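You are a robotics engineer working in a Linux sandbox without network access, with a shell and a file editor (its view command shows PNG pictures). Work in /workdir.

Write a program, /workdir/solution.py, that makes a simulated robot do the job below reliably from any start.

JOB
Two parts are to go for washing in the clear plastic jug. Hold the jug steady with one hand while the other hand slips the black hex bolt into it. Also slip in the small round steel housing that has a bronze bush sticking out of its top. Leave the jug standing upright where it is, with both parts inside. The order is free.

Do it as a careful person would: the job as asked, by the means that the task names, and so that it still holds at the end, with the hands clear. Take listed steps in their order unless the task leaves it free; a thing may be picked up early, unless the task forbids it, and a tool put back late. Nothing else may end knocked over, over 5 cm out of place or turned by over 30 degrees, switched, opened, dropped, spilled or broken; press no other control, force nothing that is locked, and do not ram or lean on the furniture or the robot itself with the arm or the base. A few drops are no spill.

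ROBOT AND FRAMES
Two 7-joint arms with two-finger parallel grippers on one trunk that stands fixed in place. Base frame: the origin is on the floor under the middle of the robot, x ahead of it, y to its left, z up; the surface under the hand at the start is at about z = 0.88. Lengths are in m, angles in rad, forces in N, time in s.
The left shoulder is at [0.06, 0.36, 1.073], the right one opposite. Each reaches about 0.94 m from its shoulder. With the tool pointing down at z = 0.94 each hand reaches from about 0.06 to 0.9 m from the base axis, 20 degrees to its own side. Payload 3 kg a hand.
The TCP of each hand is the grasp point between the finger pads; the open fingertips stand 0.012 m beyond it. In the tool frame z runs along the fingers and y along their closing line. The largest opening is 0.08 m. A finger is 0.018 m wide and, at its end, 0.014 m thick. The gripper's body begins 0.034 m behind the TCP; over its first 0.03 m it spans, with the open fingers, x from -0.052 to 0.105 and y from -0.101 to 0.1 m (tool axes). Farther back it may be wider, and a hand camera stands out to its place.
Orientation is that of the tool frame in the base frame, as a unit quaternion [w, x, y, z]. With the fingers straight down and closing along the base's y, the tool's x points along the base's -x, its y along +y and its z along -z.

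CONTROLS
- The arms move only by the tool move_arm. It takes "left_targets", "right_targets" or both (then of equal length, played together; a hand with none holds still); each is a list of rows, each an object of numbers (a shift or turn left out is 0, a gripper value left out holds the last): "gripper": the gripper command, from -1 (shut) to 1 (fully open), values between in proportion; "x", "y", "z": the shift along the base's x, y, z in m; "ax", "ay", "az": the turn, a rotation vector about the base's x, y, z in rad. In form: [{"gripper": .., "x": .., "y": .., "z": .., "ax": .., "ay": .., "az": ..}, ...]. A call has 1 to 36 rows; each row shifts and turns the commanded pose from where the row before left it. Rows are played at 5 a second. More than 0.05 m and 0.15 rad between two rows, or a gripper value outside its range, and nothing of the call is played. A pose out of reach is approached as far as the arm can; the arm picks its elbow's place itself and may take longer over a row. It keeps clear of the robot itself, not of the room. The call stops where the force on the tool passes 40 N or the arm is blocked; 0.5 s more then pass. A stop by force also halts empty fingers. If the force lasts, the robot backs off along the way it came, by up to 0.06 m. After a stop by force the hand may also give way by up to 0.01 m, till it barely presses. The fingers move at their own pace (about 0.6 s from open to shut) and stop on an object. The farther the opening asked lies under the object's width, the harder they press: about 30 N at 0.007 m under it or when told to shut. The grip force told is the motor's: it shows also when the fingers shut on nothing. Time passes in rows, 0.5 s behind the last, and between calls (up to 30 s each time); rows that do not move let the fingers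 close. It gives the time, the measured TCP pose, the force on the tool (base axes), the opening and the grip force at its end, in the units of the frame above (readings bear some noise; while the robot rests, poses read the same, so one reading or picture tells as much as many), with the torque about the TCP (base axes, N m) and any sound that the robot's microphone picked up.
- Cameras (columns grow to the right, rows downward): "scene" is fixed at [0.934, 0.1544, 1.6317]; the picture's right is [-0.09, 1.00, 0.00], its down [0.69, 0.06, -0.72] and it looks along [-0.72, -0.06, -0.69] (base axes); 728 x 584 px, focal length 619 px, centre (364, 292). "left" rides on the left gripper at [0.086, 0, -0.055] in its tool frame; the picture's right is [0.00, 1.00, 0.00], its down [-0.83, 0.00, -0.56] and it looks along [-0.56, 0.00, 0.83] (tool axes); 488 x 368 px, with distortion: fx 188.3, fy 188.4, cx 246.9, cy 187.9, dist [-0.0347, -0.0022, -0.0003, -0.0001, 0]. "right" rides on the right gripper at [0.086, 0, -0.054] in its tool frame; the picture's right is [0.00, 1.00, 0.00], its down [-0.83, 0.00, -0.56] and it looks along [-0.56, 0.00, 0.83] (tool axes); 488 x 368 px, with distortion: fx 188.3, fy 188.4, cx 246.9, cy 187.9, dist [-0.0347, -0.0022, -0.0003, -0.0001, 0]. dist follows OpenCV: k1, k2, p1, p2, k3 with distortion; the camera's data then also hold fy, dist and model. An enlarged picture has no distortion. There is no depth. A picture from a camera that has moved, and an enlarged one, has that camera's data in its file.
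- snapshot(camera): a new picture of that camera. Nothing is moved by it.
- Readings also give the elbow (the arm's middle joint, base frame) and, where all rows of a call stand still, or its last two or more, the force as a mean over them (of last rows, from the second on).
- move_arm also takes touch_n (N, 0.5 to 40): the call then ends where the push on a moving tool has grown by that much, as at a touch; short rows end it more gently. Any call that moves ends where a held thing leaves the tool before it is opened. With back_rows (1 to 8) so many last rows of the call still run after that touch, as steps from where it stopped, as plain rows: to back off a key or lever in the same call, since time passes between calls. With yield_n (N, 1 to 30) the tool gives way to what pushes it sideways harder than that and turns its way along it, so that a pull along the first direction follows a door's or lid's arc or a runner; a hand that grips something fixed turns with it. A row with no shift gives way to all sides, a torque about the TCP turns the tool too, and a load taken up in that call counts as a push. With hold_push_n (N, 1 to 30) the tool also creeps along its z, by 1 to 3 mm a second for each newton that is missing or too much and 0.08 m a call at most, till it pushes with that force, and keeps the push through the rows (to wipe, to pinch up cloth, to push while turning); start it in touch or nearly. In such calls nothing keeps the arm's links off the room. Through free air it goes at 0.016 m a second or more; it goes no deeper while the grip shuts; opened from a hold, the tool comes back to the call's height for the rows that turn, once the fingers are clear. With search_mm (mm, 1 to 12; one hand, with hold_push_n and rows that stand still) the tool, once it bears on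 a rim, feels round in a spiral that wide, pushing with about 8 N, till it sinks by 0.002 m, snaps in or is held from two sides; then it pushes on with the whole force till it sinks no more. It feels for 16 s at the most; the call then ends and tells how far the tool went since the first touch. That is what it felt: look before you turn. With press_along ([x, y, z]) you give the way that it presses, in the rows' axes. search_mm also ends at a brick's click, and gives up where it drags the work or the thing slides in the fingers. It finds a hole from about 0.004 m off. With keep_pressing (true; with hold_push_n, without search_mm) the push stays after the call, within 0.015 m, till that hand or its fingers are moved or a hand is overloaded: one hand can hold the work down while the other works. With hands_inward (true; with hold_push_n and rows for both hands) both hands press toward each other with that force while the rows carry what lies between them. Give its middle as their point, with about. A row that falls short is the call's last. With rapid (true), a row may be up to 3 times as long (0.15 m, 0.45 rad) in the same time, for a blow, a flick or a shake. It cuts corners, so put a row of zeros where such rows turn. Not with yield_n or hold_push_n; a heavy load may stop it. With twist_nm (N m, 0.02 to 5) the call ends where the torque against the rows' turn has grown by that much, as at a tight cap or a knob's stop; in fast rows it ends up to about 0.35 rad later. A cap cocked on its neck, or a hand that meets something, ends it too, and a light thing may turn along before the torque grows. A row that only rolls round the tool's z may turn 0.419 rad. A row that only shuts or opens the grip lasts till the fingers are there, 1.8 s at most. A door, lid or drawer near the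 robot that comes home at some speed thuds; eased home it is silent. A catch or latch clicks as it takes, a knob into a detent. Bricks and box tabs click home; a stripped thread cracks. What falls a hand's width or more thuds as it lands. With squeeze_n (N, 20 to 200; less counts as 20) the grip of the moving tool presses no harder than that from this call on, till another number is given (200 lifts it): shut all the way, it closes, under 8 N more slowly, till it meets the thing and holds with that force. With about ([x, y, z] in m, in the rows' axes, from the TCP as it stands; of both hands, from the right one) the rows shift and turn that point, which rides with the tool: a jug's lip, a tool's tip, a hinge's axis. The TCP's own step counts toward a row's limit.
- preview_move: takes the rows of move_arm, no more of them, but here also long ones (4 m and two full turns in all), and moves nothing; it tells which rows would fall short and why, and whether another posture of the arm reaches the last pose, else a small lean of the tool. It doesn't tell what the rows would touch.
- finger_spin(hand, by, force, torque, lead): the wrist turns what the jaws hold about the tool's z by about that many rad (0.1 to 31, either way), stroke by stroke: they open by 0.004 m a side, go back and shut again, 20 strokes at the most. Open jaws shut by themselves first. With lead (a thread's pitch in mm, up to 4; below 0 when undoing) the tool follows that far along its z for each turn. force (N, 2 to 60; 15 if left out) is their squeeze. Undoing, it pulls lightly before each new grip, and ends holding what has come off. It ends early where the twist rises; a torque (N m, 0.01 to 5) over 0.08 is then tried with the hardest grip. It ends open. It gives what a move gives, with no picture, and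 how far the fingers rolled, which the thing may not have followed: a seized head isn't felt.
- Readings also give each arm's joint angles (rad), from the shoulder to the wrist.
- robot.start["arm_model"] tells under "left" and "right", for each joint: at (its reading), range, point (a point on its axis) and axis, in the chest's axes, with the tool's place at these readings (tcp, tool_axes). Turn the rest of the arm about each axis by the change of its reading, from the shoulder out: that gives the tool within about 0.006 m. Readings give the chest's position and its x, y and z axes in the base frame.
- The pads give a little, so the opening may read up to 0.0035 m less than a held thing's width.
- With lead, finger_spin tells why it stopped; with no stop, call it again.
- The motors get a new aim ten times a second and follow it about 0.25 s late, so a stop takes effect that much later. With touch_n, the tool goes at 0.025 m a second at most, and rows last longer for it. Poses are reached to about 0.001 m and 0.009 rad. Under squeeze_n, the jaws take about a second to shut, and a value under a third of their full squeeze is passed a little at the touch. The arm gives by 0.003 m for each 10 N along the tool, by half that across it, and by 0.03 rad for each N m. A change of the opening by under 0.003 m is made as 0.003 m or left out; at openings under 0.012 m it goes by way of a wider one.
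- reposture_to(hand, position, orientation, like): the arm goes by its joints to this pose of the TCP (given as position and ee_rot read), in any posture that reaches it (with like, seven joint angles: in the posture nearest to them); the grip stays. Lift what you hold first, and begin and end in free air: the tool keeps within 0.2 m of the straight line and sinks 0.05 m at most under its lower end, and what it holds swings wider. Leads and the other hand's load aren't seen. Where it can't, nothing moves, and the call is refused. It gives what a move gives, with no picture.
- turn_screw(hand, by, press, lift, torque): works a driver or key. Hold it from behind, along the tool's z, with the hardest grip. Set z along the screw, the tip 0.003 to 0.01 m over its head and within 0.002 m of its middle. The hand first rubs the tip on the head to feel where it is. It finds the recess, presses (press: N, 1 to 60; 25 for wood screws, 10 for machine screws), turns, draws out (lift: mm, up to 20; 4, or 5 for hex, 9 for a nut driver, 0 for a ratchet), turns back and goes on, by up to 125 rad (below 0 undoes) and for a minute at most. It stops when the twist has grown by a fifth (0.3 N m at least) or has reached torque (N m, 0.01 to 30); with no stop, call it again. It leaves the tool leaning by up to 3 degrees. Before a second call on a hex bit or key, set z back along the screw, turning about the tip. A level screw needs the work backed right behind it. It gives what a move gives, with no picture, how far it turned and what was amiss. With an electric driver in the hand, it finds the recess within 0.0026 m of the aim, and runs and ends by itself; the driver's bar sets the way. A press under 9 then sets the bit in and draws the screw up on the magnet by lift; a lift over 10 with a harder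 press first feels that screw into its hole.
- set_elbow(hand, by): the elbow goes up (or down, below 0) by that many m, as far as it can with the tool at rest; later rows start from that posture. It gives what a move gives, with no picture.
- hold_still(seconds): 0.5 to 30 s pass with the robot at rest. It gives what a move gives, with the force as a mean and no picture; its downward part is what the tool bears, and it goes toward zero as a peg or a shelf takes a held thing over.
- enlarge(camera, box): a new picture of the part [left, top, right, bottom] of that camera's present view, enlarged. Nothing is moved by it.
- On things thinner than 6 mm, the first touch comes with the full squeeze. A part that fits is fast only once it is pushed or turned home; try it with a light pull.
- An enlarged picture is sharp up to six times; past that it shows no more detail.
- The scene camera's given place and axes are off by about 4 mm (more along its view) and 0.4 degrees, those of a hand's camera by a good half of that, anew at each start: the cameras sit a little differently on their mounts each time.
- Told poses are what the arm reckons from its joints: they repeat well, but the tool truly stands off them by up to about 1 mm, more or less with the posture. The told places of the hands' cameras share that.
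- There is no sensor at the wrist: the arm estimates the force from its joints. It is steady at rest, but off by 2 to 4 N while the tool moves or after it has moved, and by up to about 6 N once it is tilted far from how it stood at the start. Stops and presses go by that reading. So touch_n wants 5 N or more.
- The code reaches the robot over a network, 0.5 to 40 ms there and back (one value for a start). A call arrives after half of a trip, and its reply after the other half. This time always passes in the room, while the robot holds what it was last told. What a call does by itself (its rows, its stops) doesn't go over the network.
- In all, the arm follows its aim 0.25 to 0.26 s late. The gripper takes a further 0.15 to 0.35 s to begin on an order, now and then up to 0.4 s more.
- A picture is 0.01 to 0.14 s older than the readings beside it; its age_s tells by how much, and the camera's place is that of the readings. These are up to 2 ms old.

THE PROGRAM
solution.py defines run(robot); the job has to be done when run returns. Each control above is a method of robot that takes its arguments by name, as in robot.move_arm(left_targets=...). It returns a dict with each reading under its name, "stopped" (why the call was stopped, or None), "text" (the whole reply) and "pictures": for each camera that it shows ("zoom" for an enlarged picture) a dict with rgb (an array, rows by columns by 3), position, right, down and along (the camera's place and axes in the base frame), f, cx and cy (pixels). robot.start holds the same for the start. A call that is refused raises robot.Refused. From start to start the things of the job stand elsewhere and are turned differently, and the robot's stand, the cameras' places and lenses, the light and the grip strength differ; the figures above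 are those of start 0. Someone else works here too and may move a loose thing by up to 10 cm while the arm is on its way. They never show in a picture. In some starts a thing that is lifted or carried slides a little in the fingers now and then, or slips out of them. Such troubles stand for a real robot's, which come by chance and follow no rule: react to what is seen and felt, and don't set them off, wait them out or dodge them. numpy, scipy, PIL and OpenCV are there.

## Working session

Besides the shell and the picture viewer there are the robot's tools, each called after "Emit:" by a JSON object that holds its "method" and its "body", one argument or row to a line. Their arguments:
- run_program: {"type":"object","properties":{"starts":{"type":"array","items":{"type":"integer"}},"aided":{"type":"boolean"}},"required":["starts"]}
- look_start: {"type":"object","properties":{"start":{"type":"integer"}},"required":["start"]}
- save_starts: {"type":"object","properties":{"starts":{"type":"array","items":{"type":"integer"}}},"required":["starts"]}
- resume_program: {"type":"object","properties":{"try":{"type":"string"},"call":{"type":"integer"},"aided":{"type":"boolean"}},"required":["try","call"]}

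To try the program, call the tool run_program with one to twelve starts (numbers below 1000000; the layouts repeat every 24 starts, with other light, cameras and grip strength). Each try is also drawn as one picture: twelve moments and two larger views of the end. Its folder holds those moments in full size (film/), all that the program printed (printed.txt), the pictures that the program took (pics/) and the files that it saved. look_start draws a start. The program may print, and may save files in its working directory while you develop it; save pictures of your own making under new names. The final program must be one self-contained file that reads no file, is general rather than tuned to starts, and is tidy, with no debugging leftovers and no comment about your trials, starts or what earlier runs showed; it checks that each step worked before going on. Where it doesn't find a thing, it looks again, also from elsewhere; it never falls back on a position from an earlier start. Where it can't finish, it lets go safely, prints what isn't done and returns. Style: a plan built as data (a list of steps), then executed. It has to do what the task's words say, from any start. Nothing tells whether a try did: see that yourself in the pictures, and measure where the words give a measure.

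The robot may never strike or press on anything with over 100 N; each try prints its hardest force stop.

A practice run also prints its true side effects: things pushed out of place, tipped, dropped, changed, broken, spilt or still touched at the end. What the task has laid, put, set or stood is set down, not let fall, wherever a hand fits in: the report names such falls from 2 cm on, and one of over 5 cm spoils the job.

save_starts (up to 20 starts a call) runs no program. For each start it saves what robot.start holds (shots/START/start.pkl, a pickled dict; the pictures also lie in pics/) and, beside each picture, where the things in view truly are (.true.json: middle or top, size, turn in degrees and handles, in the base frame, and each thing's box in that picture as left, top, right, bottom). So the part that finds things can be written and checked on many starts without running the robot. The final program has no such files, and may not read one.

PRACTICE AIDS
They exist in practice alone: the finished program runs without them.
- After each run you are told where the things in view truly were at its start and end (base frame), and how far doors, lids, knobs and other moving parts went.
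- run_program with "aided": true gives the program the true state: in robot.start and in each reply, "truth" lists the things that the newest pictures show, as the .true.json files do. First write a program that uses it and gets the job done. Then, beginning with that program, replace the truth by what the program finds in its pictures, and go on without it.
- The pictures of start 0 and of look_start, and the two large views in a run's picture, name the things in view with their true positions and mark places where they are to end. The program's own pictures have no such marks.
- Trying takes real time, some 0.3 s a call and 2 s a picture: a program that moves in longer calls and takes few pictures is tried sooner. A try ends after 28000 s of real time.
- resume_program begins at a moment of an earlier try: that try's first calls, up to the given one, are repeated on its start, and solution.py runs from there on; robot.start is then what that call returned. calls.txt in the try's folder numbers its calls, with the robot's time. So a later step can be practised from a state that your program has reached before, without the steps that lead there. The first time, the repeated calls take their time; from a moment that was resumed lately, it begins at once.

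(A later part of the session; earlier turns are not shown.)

```bash
cd /workdir; grep FORCE runs/011_start0/printed.txt | cut -c1-100; for s in 0 1 2 4 10 12 13 14; do echo START $s; grep -E "REL|====" runs/011_start$s/printed.txt | cut -c1-120; done
```

```text
FORCE 0.044 {} grip left t 6.8 w 0.0476 14.6 F [0.1, -0.8, 1.0] None 
FORCE 0.04 {} grip left t 8.3 w 0.0476 30.1 F [-1.3, -0.9, 1.5] None 
FORCE 0.03 {} grip left t 9.5 w 0.0476 29.5 F [-1.1, -1.3, 2.2] None 
FORCE 0.01 {} grip left t 10.6 w 0.0476 30.1 F [-0.8, -1.5, 0.8] None 
FORCE 0.002 {} grip left t 11.7 w 0.0476 29.6 F [-1.6, -0.8, 1.5] None 
FORCE 0 {} grip left t 12.8 w 0.0476 29.6 F [-1.8, -1.0, 1.5] None 
FORCE 0 {'squeeze_n': 60} grip left t 13.9 w 0.0476 30.0 F [-0.7, -1.0, 0.6] None 
FORCE 0 {'squeeze_n': 150} grip left t 15.1 w 0.0476 30.1 F [-0.6, -0.5, 1.0] None 
FORCE 0.02 {'squeeze_n': 150} grip left t 16.2 w 0.0476 29.9 F [-2.8, -0.6, 3.5] None 
FORCE 0 {'squeeze_n': 200} grip left t 17.3 w 0.0476 30.0 F [-3.1, 0.0, 4.3] None 
START 0
===== bush housing
   REL shut t 17.3 [-0.4  0.2 -5.8] tilt 0 w 0.0476 30.0 Fz 4.3
   REL [0, 0, 0.05] stopped in row 4  t 18.5 [ -2.2  -3.9 -55.9] tilt 0 w 0.0018 0.0 Fz 1.8
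===== bush housing
   REL shut t 27.1 [ 0.   0.1 -6.6] tilt 0 w 0.0476 29.7 Fz 1.3
   REL [0, 0, 0.05] None t 28.4 [ 0.5  0.2 -6.7] tilt 0 w 0.0476 29.9 Fz -6.7
   REL [0, 0.1, 0] None t 29.9 [ 0.4  0.2 -6.7] tilt 0 w 0.0476 29.8 Fz -4.1
   REL [0, -0.1, 0] None t 31.4 [ 0.4  0.4 -7.2] tilt 0 w 0.0476 29.5 Fz -3.9
   REL [0, 0, 0.05] None t 32.7 [ 0.1 -0.4 -6.2] tilt 0 w 0.0476 30.2 Fz -3.8
   REL [0, 0, -0.09] None t 34.4 [ 0.4  0.1 -7. ] tilt 0 w 0.0476 29.9 Fz -4.9
===== bush housing
   REL shut t 43.9 [-0.6 -0.2 -7. ] tilt 0 w 0.0476 30.1 Fz -0.2
   REL [0, 0, 0.05] None t 45.2 [ 0.2 -0.2 -6.6] tilt 0 w 0.0476 29.4 Fz -4.6
   REL [0, 0.1, 0] None t 46.7 [-0.6 -0.3 -6.9] tilt 0 w 0.0476 29.6 Fz -3.8
   REL [0, -0.1, 0] None t 48.2 [-0.3 -0.7 -7.3] tilt 0 w 0.0476 29.6 Fz -3.6
   REL [0, 0, 0.05] None t 49.6 [-0.3 -0.1 -7.6] tilt 0 w 0.0476 29.6 Fz -4.0
   REL [0, 0, -0.09] None t 51.3 [ 0.1  0.2 -7. ] tilt 0 w 0.0476 29.5 Fz -3.8
===== hex bolt
   REL shut t 61.3 [-0.4 -0.1 -5.1] tilt 86 w 0.0113 29.9 Fz 0.9
   REL [0, 0, 0.05] None t 62.6 [-0.3 -0.6 -4.9] tilt 86 w 0.0113 29.6 Fz 0.6
   REL [0, 0.1, 0] None t 64.1 [-0.3  0.  -4.5] tilt 86 w 0.0113 29.4 Fz -0.1
   REL [0, -0.1, 0] None t 65.6 [ 0.2 -0.3 -4.9] tilt 86 w 0.0113 29.5 Fz 0.7
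   REL [0, 0, 0.05] None t 66.9 [ 0.3 -0.2 -4.4] tilt 86 w 0.0113 30.2 Fz -0.4
   REL [0, 0, -0.09] None t 68.6 [-0.1 -0.3 -5.2] tilt 86 w 0.0113 29.6 Fz 0.5
===== hex bolt
   REL shut t 77.4 [ 0.3  0.  -5. ] tilt 86 w 0.0113 29.7 Fz 1.6
   REL [0, 0, 0.05] None t 78.8 [ 0.  -0.6 -4.7] tilt 86 w 0.0113 30.0 Fz 1.2
   REL [0, 0.1, 0] None t 80.3 [-0.1 -0.2 -4.2] tilt 87 w 0.0113 30.0 Fz 1.0
   REL [0, -0.1, 0] None t 81.8 [ 0.4  0.  -3.6] tilt 87 w 0.0113 29.8 Fz 1.3
   REL [0, 0, 0.05] None t 83.1 [-0.4 -0.6 -4.6] tilt 88 w 0.0113 29.3 Fz 0.6
   REL [0, 0, -0.09] None t 84.8 [-0.3 -0.3 -4.4] tilt 89 w 0.0113 30.0 Fz -0.6
START 1
===== bush housing
   REL shut t 17.1 [-0.2 -0.1 -6.7] tilt 0 w 0.0479 26.0 Fz -0.3
   REL [0, 0, 0.05] None t 18.4 [-0.4  0.6 -6.3] tilt 0 w 0.0479 26.1 Fz -7.3
   REL [0, 0.1, 0] None t 20.0 [ 0.1 -0.1 -6.2] tilt 0 w 0.0479 25.9 Fz -5.5
   REL [0, -0.1, 0] None t 21.5 [-0.4 -0.1 -6.6] tilt 0 w 0.0479 26.4 Fz -7.6
   REL [0, 0, 0.05] None t 22.8 [ 0.2  0.  -7. ] tilt 0 w 0.0479 26.4 Fz -5.6
   REL [0, 0, -0.09] None t 24.5 [-0.4  0.  -6.6] tilt 0 w 0.0479 25.4 Fz -4.5
===== bush housing
   REL shut t 33.7 [-0.4 -0.1 -6.6] tilt 0 w 0.0479 26.0 Fz 2.6
   REL [0, 0, 0.05] None t 35.0 [-0.2 -0.2 -6.4] tilt 0 w 0.0479 26.0 Fz -7.8
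   REL [0, 0.1, 0] stopped in row 5  t 36.7 [  1.5  -5.8 -56.7] tilt 0 w 0.007 0.3 Fz 0.1
===== bush housing
   REL shut t 45.6 [ 0.  -0.1 -6.3] tilt 0 w 0.0478 26.0 Fz -0.2
   REL [0, 0, 0.05] stopped in row 4  t 46.8 [ -1.1  -0.1 -54.5] tilt 0 w 0.0323 0.0 Fz -1.1
===== hex bolt
   REL shut t 56.7 [-0.8  0.  -5.5] tilt 86 w 0.0113 26.4 Fz -1.1
   REL [0, 0, 0.05] None t 58.0 [-0.7  0.  -5.8] tilt 86 w 0.0113 26.0 Fz -2.4
   REL [0, 0.1, 0] None t 59.5 [ 0.   0.1 -4.8] tilt 86 w 0.0113 25.8 Fz -2.6
   REL [0, -0.1, 0] None t 61.0 [ 0.3 -0.1 -5.7] tilt 86 w 0.0113 25.7 Fz -0.3
   REL [0, 0, 0.05] None t 62.4 [ 0.1 -0.4 -5.6] tilt 86 w 0.0113 26.4 Fz -3.4
   REL [0, 0, -0.09] None t 64.1 [ 0.  -0.2 -4.9] tilt 86 w 0.0113 26.0 Fz -1.4
===== hex bolt
   REL shut t 73.1 [ 0.3 -0.2 -5.6] tilt 86 w 0.0113 26.0 Fz -1.1
   REL [0, 0, 0.05] None t 74.4 [ 0.4 -0.1 -5. ] tilt 86 w 0.0113 26.1 Fz -1.7
   REL [0, 0.1, 0] None t 75.9 [ 0.5 -0.1 -5.8] tilt 86 w 0.0113 26.0 Fz -2.3
   REL [0, -0.1, 0] None t 77.4 [ 0.3 -0.3 -5.3] tilt 87 w 0.0112 25.7 Fz -1.8
   REL [0, 0, 0.05] None t 78.7 [ 0.8  0.2 -5.5] tilt 87 w 0.0112 25.9 Fz -4.3
   REL [0, 0, -0.09] None t 80.5 [ 0.  -0.5 -4.5] tilt 87 w 0.0112 25.9 Fz -2.0
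START 2
===== bush housing
   REL shut t 18.4 [-0.1 -0.3 -6.4] tilt 0 w 0.0479 35.0 Fz 6.6
   REL [0, 0, 0.05] None t 19.7 [ 0.   0.2 -6.7] tilt 0 w 0.0479 34.3 Fz -3.6
   REL [0, 0.1, 0] None t 21.2 [ 0.5  0.3 -6. ] tilt 0 w 0.0479 35.1 Fz -3.9
   REL [0, -0.1, 0] None t 22.7 [-0.3  0.3 -6.6] tilt 0 w 0.0479 35.3 Fz -3.4
   REL [0, 0, 0.05] stopped in row 4  t 24.0 [   8.7   16.4 -103. ] tilt 7 w 0.0378 0.1 Fz -0.6
===== bush housing
   REL shut t 32.7 [ 0.3  0.5 -5.6] tilt 0 w 0.0479 35.0 Fz 2.2
   REL [0, 0, 0.05] None t 34.0 [ 0.4  0.1 -5.3] tilt 0 w 0.0479 35.4 Fz -5.6
   REL [0, 0.1, 0] None t 35.5 [ 0.8  0.2 -6.2] tilt 0 w 0.0479 35.1 Fz -3.6
   REL [0, -0.1, 0] None t 37.0 [ 0.6 -0.1 -6. ] tilt 0 w 0.0479 35.2 Fz -3.1
   REL [0, 0, 0.05] None t 38.4 [-0.1 -0.1 -5.9] tilt 0 w 0.0479 35.1 Fz -4.9
   REL [0, 0, -0.09] None t 40.1 [ 1.1  0.4 -5.7] tilt 0 w 0.0479 34.7 Fz -2.5
===== bush housing
   REL shut t 48.5 [ 0.6  0.1 -7.1] tilt 0 w 0.0479 35.0 Fz 3.4
   REL [0, 0, 0.05] stopped in row 4  t 50.1 [  3.6   0.  -56.7] tilt 0 w 0.0 0.1 Fz 2.5
===== hex bolt
   REL shut t 59.3 [-0.1  0.2 -6. ] tilt 86 w 0.0112 34.8 Fz 0.6
   REL [0, 0, 0.05] None t 60.6 [-0.3  0.1 -6.2] tilt 85 w 0.0112 35.0 Fz -2.5
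   REL [0, 0.1, 0] None t 62.1 [ 0.4  0.3 -7.4] tilt 86 w 0.0112 34.6 Fz 1.0
   REL [0, -0.1, 0] None t 63.7 [ 0.   0.  -7.5] tilt 86 w 0.0112 34.7 Fz 1.2
   REL [0, 0, 0.05] None t 65.0 [ 0.5  0.4 -7.3] tilt 86 w 0.0112 35.0 Fz -0.9
   REL [0, 0, -0.09] None t 66.7 [ 0.   0.4 -8.2] tilt 86 w 0.0112 35.2 Fz 0.5
===== hex bolt
   REL shut t 75.5 [ 0.3  0.2 -4.9] tilt 86 w 0.0112 35.0 Fz -0.2
   REL [0, 0, 0.05] None t 76.9 [ 0.1  0.4 -4.1] tilt 88 w 0.0109 34.6 Fz -0.3
   REL [0, 0.1, 0] None t 78.5 [ 0.   0.3 -3.2] tilt 88 w 0.0112 34.8 Fz 0.2
   REL [0, -0.1, 0] None t 80.1 [ 0.4 -0.3 -4. ] tilt 88 w 0.0112 34.8 Fz -0.4
   REL [0, 0, 0.05] None t 81.4 [ 0.2  0.2 -4. ] tilt 89 w 0.0112 34.7 Fz -0.9
   REL [0, 0, -0.09] None t 83.1 [ 0.1  0.7 -4.1] tilt 88 w 0.0112 35.5 Fz 1.3
START 4
===== bush housing
   REL shut t 17.4 [ 1.1  0.2 -6.7] tilt 0 w 0.0478 40.4 Fz 1.7
   REL [0, 0, 0.05] None t 18.7 [ 1.   0.5 -6.1] tilt 0 w 0.0478 40.7 Fz -4.8
   REL [0, 0.1, 0] None t 20.2 [ 0.8  0.4 -7. ] tilt 0 w 0.0478 40.9 Fz -4.5
   REL [0, -0.1, 0] None t 21.8 [ 0.9  0.2 -6.1] tilt 0 w 0.0478 41.5 Fz -4.3
   REL [0, 0, 0.05] None t 23.1 [ 0.9 -0.1 -6.3] tilt 0 w 0.0478 40.8 Fz -6.2
   REL [0, 0, -0.09] None t 24.8 [ 0.7  0.5 -7. ] tilt 0 w 0.0478 40.7 Fz -4.1
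===== bush housing
   REL shut t 33.6 [ 0.1 -0.1 -5.9] tilt 0 w 0.0478 40.8 Fz 0.2
   REL [0, 0, 0.05] None t 34.9 [ 0.3  0.2 -6.6] tilt 0 w 0.0478 41.2 Fz -5.7
   REL [0, 0.1, 0] None t 36.4 [ 0.   0.  -6.2] tilt 0 w 0.0478 41.0 Fz -5.4
   REL [0, -0.1, 0] None t 38.0 [ 0.2  0.3 -5.6] tilt 0 w 0.0478 40.6 Fz -4.4
   REL [0, 0, 0.05] None t 39.3 [ 0.5 -0.2 -6.5] tilt 0 w 0.0478 40.9 Fz -5.9
   REL [0, 0, -0.09] None t 41.0 [ 0.2  0.3 -6.2] tilt 0 w 0.0478 40.7 Fz -3.6
===== bush housing
   REL shut t 49.5 [ 0.5  0.1 -6.9] tilt 0 w 0.0478 40.8 Fz -0.1
   REL [0, 0, 0.05] None t 50.8 [ 0.2 -0.2 -6.5] tilt 0 w 0.0478 41.1 Fz -6.6
   REL [0, 0.1, 0] None t 52.3 [ 0.4  0.4 -6.9] tilt 0 w 0.0478 41.0 Fz -4.6
   REL [0, -0.1, 0] None t 53.9 [ 0.2  0.  -6.8] tilt 0 w 0.0478 40.3 Fz -4.7
   REL [0, 0, 0.05] None t 55.2 [-0.1  0.5 -7.3] tilt 0 w 0.0478 40.9 Fz -5.2
   REL [0, 0, -0.09] None t 56.9 [ 0.5  0.6 -6.2] tilt 0 w 0.0478 41.6 Fz -3.3
===== hex bolt
   REL shut t 66.8 [-0.4  0.3 -5.1] tilt 86 w 0.011 41.0 Fz -0.2
   REL [0, 0, 0.05] None t 68.2 [ 0.2 -0.2 -5.3] tilt 86 w 0.011 40.9 Fz -1.7
   REL [0, 0.1, 0] None t 69.7 [ 0.1  0.  -4.7] tilt 86 w 0.011 40.6 Fz -0.8
   REL [0, -0.1, 0] None t 71.2 [-0.3  0.  -5.1] tilt 86 w 0.011 40.9 Fz -0.7
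   REL [0, 0, 0.05] None t 72.5 [-0.1  0.1 -5.2] tilt 86 w 0.011 41.2 Fz -2.7
   REL [0, 0, -0.09] None t 74.3 [-0.2  0.4 -4.9] tilt 86 w 0.011 41.6 Fz 0.0
===== hex bolt
   REL shut t 82.9 [ 0.1  0.2 -4.8] tilt 86 w 0.011 41.1 Fz -0.8
   REL [0, 0, 0.05] None t 84.3 [ 0.1  0.7 -4.1] tilt 86 w 0.011 41.2 Fz -0.7
   REL [0, 0.1, 0] None t 85.8 [-0.1  0.2 -4.3] tilt 85 w 0.011 41.0 Fz -0.4
   REL [0, -0.1, 0] None t 87.3 [-0.8  0.  -5.1] tilt 86 w 0.011 40.7 Fz -0.4
   REL [0, 0, 0.05] None t 88.7 [-0.8  0.6 -4.3] tilt 86 w 0.011 41.2 Fz 0.4
   REL [0, 0, -0.09] None t 90.4 [-0.4  0.8 -4.5] tilt 85 w 0.011 40.7 Fz 0.5
START 10
===== bush housing
   REL shut t 17.1 [ 0.5 -0.5 -6.4] tilt 0 w 0.0478 39.1 Fz -0.7
   REL [0, 0, 0.05] None t 18.4 [ 0.1  0.3 -6.6] tilt 0 w 0.0478 39.3 Fz -6.0
   REL [0, 0.1, 0] None t 19.9 [ 0.   0.4 -6.6] tilt 0 w 0.0478 40.0 Fz -4.7
   REL [0, -0.1, 0] None t 21.4 [ 0.2  0.  -6.6] tilt 0 w 0.0478 40.0 Fz -6.1
   REL [0, 0, 0.05] None t 22.7 [ 0.2 -0.3 -6.6] tilt 0 w 0.0478 40.1 Fz -6.0
   REL [0, 0, -0.09] None t 24.4 [-0.1  0.  -5.9] tilt 0 w 0.0478 40.3 Fz -5.9
===== bush housing
   REL shut t 33.2 [-0.7  0.3 -6. ] tilt 0 w 0.0478 39.5 Fz -1.5
   REL [0, 0, 0.05] None t 34.6 [-0.5 -0.6 -6.6] tilt 0 w 0.0478 39.6 Fz -6.4
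   REL [0, 0.1, 0] None t 36.1 [-0.1  0.2 -5.9] tilt 0 w 0.0478 40.6 Fz -6.5
   REL [0, -0.1, 0] None t 37.6 [-0.5  0.3 -6.5] tilt 0 w 0.0478 39.9 Fz -5.3
   REL [0, 0, 0.05] None t 38.9 [-0.9  0.3 -6.2] tilt 0 w 0.0478 39.9 Fz -5.7
   REL [0, 0, -0.09] None t 40.6 [-0.7 -0.1 -6.4] tilt 0 w 0.0478 40.3 Fz -5.2
===== bush housing
   REL shut t 49.4 [ 0.3 -0.4 -5.8] tilt 0 w 0.0478 39.7 Fz 0.3
   REL [0, 0, 0.05] None t 50.7 [ 0.1  0.  -5.8] tilt 0 w 0.0478 40.1 Fz -6.3
   REL [0, 0.1, 0] None t 52.2 [ 0.4 -0.3 -5.9] tilt 0 w 0.0478 39.8 Fz -5.7
   REL [0, -0.1, 0] None t 53.7 [-0.5  0.2 -5.4] tilt 0 w 0.0478 40.2 Fz -5.0
   REL [0, 0, 0.05] None t 55.0 [ 0.3  0.2 -5.9] tilt 0 w 0.0478 39.6 Fz -5.5
   REL [0, 0, -0.09] None t 56.7 [-0.1 -0.4 -6. ] tilt 0 w 0.0478 40.2 Fz -4.8
===== hex bolt
   REL shut t 66.3 [-0.1  0.  -4.1] tilt 86 w 0.011 40.0 Fz -1.5
   REL [0, 0, 0.05] None t 67.6 [ 0.1  0.4 -4. ] tilt 86 w 0.011 40.3 Fz -2.1
   REL [0, 0.1, 0] None t 69.1 [ 0.6  0.4 -4.1] tilt 86 w 0.011 40.1 Fz -1.4
   REL [0, -0.1, 0] None t 70.6 [ 0.6  0.2 -4.1] tilt 86 w 0.011 40.0 Fz -1.5
   REL [0, 0, 0.05] None t 71.9 [ 0.6 -0.4 -4.2] tilt 86 w 0.011 40.2 Fz -1.0
   REL [0, 0, -0.09] None t 73.6 [ 0.  -0.2 -3.6] tilt 86 w 0.011 39.8 Fz -1.1
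===== hex bolt
   REL shut t 81.9 [ 0.  -0.1 -4.6] tilt 86 w 0.011 40.1 Fz -1.1
   REL [0, 0, 0.05] None t 83.2 [-0.5  0.1 -4.5] tilt 86 w 0.011 40.2 Fz -3.1
   REL [0, 0.1, 0] None t 84.7 [-0.8  0.4 -4.8] tilt 86 w 0.011 40.1 Fz -0.9
   REL [0, -0.1, 0] None t 86.2 [-0.6 -0.5 -4.8] tilt 85 w 0.011 39.8 Fz -1.6
   REL [0, 0, 0.05] None t 87.5 [ 0.1  0.1 -4.8] tilt 85 w 0.011 39.8 Fz -1.0
   REL [0, 0, -0.09] None t 89.2 [ 0.1 -0.4 -4.9] tilt 85 w 0.011 39.9 Fz -1.1
START 12
===== bush housing
   REL shut t 18.0 [ 0.   0.5 -6.7] tilt 0 w 0.0478 37.7 Fz -0.1
   REL [0, 0, 0.05] None t 19.3 [-0.1  0.2 -7.1] tilt 0 w 0.0478 37.7 Fz -5.0
   REL [0, 0.1, 0] None t 20.8 [ 0.   0.7 -6.8] tilt 0 w 0.0478 38.2 Fz -4.0
   REL [0, -0.1, 0] None t 22.3 [-0.1  0.2 -7.1] tilt 0 w 0.0478 37.8 Fz -4.5
   REL [0, 0, 0.05] None t 23.6 [-0.3  0.5 -7. ] tilt 0 w 0.0478 38.0 Fz -5.3
   REL [0, 0, -0.09] None t 25.3 [ 0.1  0.4 -7.2] tilt 0 w 0.0478 37.7 Fz -4.7
===== bush housing
   REL shut t 35.1 [ 0.4  0.9 -6.1] tilt 0 w 0.0478 38.2 Fz 1.1
   REL [0, 0, 0.05] None t 36.4 [ 0.2  0.9 -6. ] tilt 0 w 0.0478 38.3 Fz -5.5
   REL [0, 0.1, 0] None t 37.9 [ 0.1  0.9 -5.7] tilt 0 w 0.0478 38.0 Fz -3.1
   REL [0, -0.1, 0] None t 39.4 [-0.1  0.2 -5.9] tilt 0 w 0.0478 37.7 Fz -5.1
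   REL [0, 0, 0.05] None t 40.7 [-0.3 -0.3 -6. ] tilt 0 w 0.0478 37.9 Fz -4.3
   REL [0, 0, -0.09] stopped in row 4  t 41.8 [ -2.4  14.  -55.7] tilt 8 w 0.0299 0.1 Fz 1.7
===== bush housing
   REL shut t 50.5 [-0.2  0.2 -6.1] tilt 0 w 0.0478 38.3 Fz 0.1
   REL [0, 0, 0.05] None t 51.8 [-0.5  0.3 -5.9] tilt 0 w 0.0478 38.0 Fz -5.2
   REL [0, 0.1, 0] None t 53.3 [-0.2  0.9 -6.1] tilt 0 w 0.0478 37.6 Fz -5.0
   REL [0, -0.1, 0] None t 54.8 [-0.2  0.6 -6.1] tilt 0 w 0.0478 38.3 Fz -4.2
   REL [0, 0, 0.05] None t 56.1 [-0.1  0.2 -5.9] tilt 0 w 0.0478 38.2 Fz -6.0
   REL [0, 0, -0.09] stopped in row 6  t 58.0 [ -0.9  -1.5 -27.5] tilt 0 w 0.047 0.0 Fz 1.6
===== hex bolt
   REL shut t 66.8 [ 0.3  0.9 -6. ] tilt 86 w 0.0112 37.9 Fz 1.1
   REL [0, 0, 0.05] None t 68.1 [ 0.1  0.7 -5.5] tilt 86 w 0.0112 37.9 Fz -1.4
   REL [0, 0.1, 0] None t 69.6 [ 0.1  1.1 -5.9] tilt 86 w 0.0112 38.6 Fz -0.8
   REL [0, -0.1, 0] None t 71.1 [ 0.2  0.3 -5.4] tilt 86 w 0.0112 37.7 Fz 0.7
   REL [0, 0, 0.05] None t 72.4 [ 0.1  0.8 -5.2] tilt 86 w 0.0112 38.1 Fz -0.4
   REL [0, 0, -0.09] None t 74.1 [ 0.2  0.9 -6. ] tilt 86 w 0.0112 37.9 Fz 0.7
===== hex bolt
   REL shut t 83.1 [ 0.5  0.2 -4.7] tilt 86 w 0.011 37.8 Fz 1.7
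   REL [0, 0, 0.05] None t 84.4 [ 1.2  0.3 -4.2] tilt 86 w 0.011 38.1 Fz -1.9
   REL [0, 0.1, 0] None t 85.9 [ 1.4  0.1 -4.4] tilt 86 w 0.011 38.5 Fz 0.6
   REL [0, -0.1, 0] None t 87.5 [ 0.7  0.1 -4.5] tilt 86 w 0.011 38.2 Fz -0.6
   REL [0, 0, 0.05] None t 88.8 [ 0.7  0.9 -4.1] tilt 86 w 0.011 37.7 Fz -1.8
   REL [0, 0, -0.09] None t 90.5 [ 1.   0.5 -4.5] tilt 86 w 0.011 38.2 Fz 1.4
START 13
===== bush housing
   REL shut t 17.3 [-0.3 -0.4 -6.3] tilt 0 w 0.0478 38.8 Fz 0.5
   REL [0, 0, 0.05] None t 18.6 [-0.7 -0.1 -5.9] tilt 0 w 0.0478 38.8 Fz -4.8
   REL [0, 0.1, 0] None t 20.1 [-0.8 -0.1 -6.4] tilt 0 w 0.0478 38.6 Fz -4.7
   REL [0, -0.1, 0] None t 21.6 [-0.2 -0.1 -6.4] tilt 0 w 0.0478 38.1 Fz -5.7
   REL [0, 0, 0.05] None t 22.9 [-1.1 -0.4 -6.2] tilt 0 w 0.0478 38.5 Fz -5.7
   REL [0, 0, -0.09] None t 24.7 [-0.6 -0.2 -6. ] tilt 0 w 0.0476 38.6 Fz -4.0
===== bush housing
   REL shut t 33.0 [ 0.1 -0.5 -6.7] tilt 0 w 0.0476 39.0 Fz 0.7
   REL [0, 0, 0.05] None t 34.3 [-0.4 -0.3 -6.8] tilt 0 w 0.0476 38.5 Fz -5.6
   REL [0, 0.1, 0] None t 36.0 [-0.4 -0.5 -6.6] tilt 0 w 0.0476 38.6 Fz -5.3
   REL [0, -0.1, 0] stopped in row 5  t 37.4 [  3.1  51.5 -56.7] tilt 0 w 0.0208 0.0 Fz -0.5
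===== bush housing
   REL shut t 46.3 [ 0.4  0.1 -6.1] tilt 0 w 0.0478 38.6 Fz -0.1
   REL [0, 0, 0.05] None t 47.6 [ 0.2  0.2 -6.3] tilt 0 w 0.0478 38.7 Fz -4.7
   REL [0, 0.1, 0] None t 49.1 [ 0.1  0.  -6.1] tilt 0 w 0.0478 38.7 Fz -5.0
   REL [0, -0.1, 0] None t 50.6 [ 0.9  0.1 -6.3] tilt 0 w 0.0478 39.4 Fz -4.6
   REL [0, 0, 0.05] None t 52.0 [ 0.1 -0.1 -6.6] tilt 0 w 0.0478 38.9 Fz -5.7
   REL [0, 0, -0.09] None t 53.7 [ 0.6  0.  -6.6] tilt 0 w 0.0478 38.7 Fz -3.9
===== hex bolt
   REL shut t 63.8 [-0.5 -0.2 -4.7] tilt 86 w 0.011 38.8 Fz -0.3
   REL [0, 0, 0.05] None t 65.1 [-0.5  0.1 -4.7] tilt 86 w 0.011 38.7 Fz -1.4
   REL [0, 0.1, 0] None t 66.6 [-0.8  0.3 -4.6] tilt 87 w 0.011 39.4 Fz -1.3
   REL [0, -0.1, 0] None t 68.1 [-0.3  0.3 -3.6] tilt 87 w 0.011 38.9 Fz -1.3
   REL [0, 0, 0.05] None t 69.5 [ 0.1  0.1 -4.2] tilt 87 w 0.011 38.8 Fz -1.7
   REL [0, 0, -0.09] None t 71.2 [ 0.1 -0.2 -3.8] tilt 87 w 0.011 38.8 Fz -1.0
===== hex bolt
   REL shut t 79.7 [ 0.2  0.1 -6. ] tilt 86 w 0.0112 38.8 Fz 0.3
   REL [0, 0, 0.05] None t 81.0 [ 0.  -0.1 -6.1] tilt 86 w 0.0112 39.2 Fz -1.4
   REL [0, 0.1, 0] None t 82.5 [-0.2 -0.1 -6.1] tilt 86 w 0.0112 39.2 Fz -0.2
   REL [0, -0.1, 0] None t 84.0 [-0.3 -0.4 -5.8] tilt 86 w 0.0112 38.9 Fz -0.5
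   REL [0, 0, 0.05] None t 85.3 [ 0.  -0.1 -7.8] tilt 86 w 0.011 38.8 Fz -2.3
   REL [0, 0, -0.09] None t 87.0 [-0.2 -0.1 -7.3] tilt 86 w 0.011 38.4 Fz 0.6
START 14
===== bush housing
   REL shut t 18.5 [-0.4  0.1 -6.6] tilt 0 w 0.0477 30.6 Fz 0.3
   REL [0, 0, 0.05] None t 19.8 [-0.2  0.4 -6.4] tilt 0 w 0.0477 30.9 Fz -6.6
   REL [0, 0.1, 0] None t 21.3 [-0.5  0.5 -6.5] tilt 0 w 0.0477 31.1 Fz -3.7
   REL [0, -0.1, 0] None t 22.8 [-0.2  0.  -6.8] tilt 0 w 0.0477 31.1 Fz -4.6
   REL [0, 0, 0.05] None t 24.1 [-0.7  0.6 -6.9] tilt 0 w 0.0477 30.5 Fz -4.5
   REL [0, 0, -0.09] None t 25.9 [-0.3 -0.1 -6.3] tilt 0 w 0.0477 31.2 Fz -3.8
===== bush housing
   REL shut t 34.2 [ 0.   0.4 -6.7] tilt 0 w 0.0477 31.0 Fz 1.2
   REL [0, 0, 0.05] None t 35.6 [ 0.  -0.1 -6.3] tilt 0 w 0.0477 30.7 Fz -5.5
   REL [0, 0.1, 0] None t 37.1 [ 0.3 -0.2 -6.5] tilt 0 w 0.0477 31.1 Fz -4.2
   REL [0, -0.1, 0] None t 38.6 [-0.5  0.5 -6.8] tilt 0 w 0.0477 31.1 Fz -5.5
   REL [0, 0, 0.05] None t 39.9 [-0.1  0.4 -6.3] tilt 0 w 0.0477 30.9 Fz -5.8
   REL [0, 0, -0.09] None t 41.6 [ 0.   0.2 -6.3] tilt 0 w 0.0477 30.9 Fz -3.6
===== bush housing
   REL shut t 50.4 [-0.2  0.  -6.7] tilt 0 w 0.0477 31.4 Fz -1.3
   REL [0, 0, 0.05] None t 51.7 [-0.2  0.7 -6.2] tilt 0 w 0.0477 31.7 Fz -5.4
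   REL [0, 0.1, 0] None t 53.2 [-0.6  0.2 -7.2] tilt 0 w 0.0477 31.0 Fz -6.4
   REL [0, -0.1, 0] None t 54.7 [-0.4 -0.2 -6.4] tilt 0 w 0.0477 31.2 Fz -4.8
   REL [0, 0, 0.05] None t 56.0 [-0.6  0.3 -6.4] tilt 0 w 0.0477 31.0 Fz -4.6
   REL [0, 0, -0.09] None t 57.8 [-0.4 -0.3 -6.1] tilt 0 w 0.0477 31.3 Fz -4.5
===== hex bolt
   REL shut t 68.8 [ 0.5  0.8 -5. ] tilt 86 w 0.0112 31.1 Fz 0.0
   REL [0, 0, 0.05] None t 70.1 [ 0.6  0.7 -4.9] tilt 86 w 0.0112 31.4 Fz -1.2
   REL [0, 0.1, 0] None t 71.6 [ 1.1  0.6 -4.9] tilt 86 w 0.0112 31.1 Fz 0.0
   REL [0, -0.1, 0] None t 73.2 [ 0.9  0.9 -5. ] tilt 86 w 0.0112 30.8 Fz 0.1
   REL [0, 0, 0.05] None t 74.5 [ 0.7 -0.1 -4.7] tilt 86 w 0.0112 30.6 Fz -1.0
   REL [0, 0, -0.09] None t 76.2 [ 1.1  0.2 -4.5] tilt 86 w 0.0112 31.2 Fz -0.2
===== hex bolt
   REL shut t 84.7 [-0.7  0.6 -5.6] tilt 86 w 0.0112 31.0 Fz -1.0
   REL [0, 0, 0.05] None t 86.0 [ 0.   0.2 -5.7] tilt 86 w 0.0112 31.0 Fz -1.9
   REL [0, 0.1, 0] None t 87.5 [-0.6  0.8 -5.6] tilt 86 w 0.0112 31.1 Fz -0.2
   REL [0, -0.1, 0] None t 89.0 [-0.7  0.3 -5.2] tilt 86 w 0.0112 30.9 Fz -1.0
   REL [0, 0, 0.05] None t 90.3 [-0.5  0.3 -4.9] tilt 86 w 0.0112 31.0 Fz 0.4
   REL [0, 0, -0.09] None t 92.1 [-0.5  0.6 -5. ] tilt 86 w 0.0112 30.8 Fz 0.7
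```

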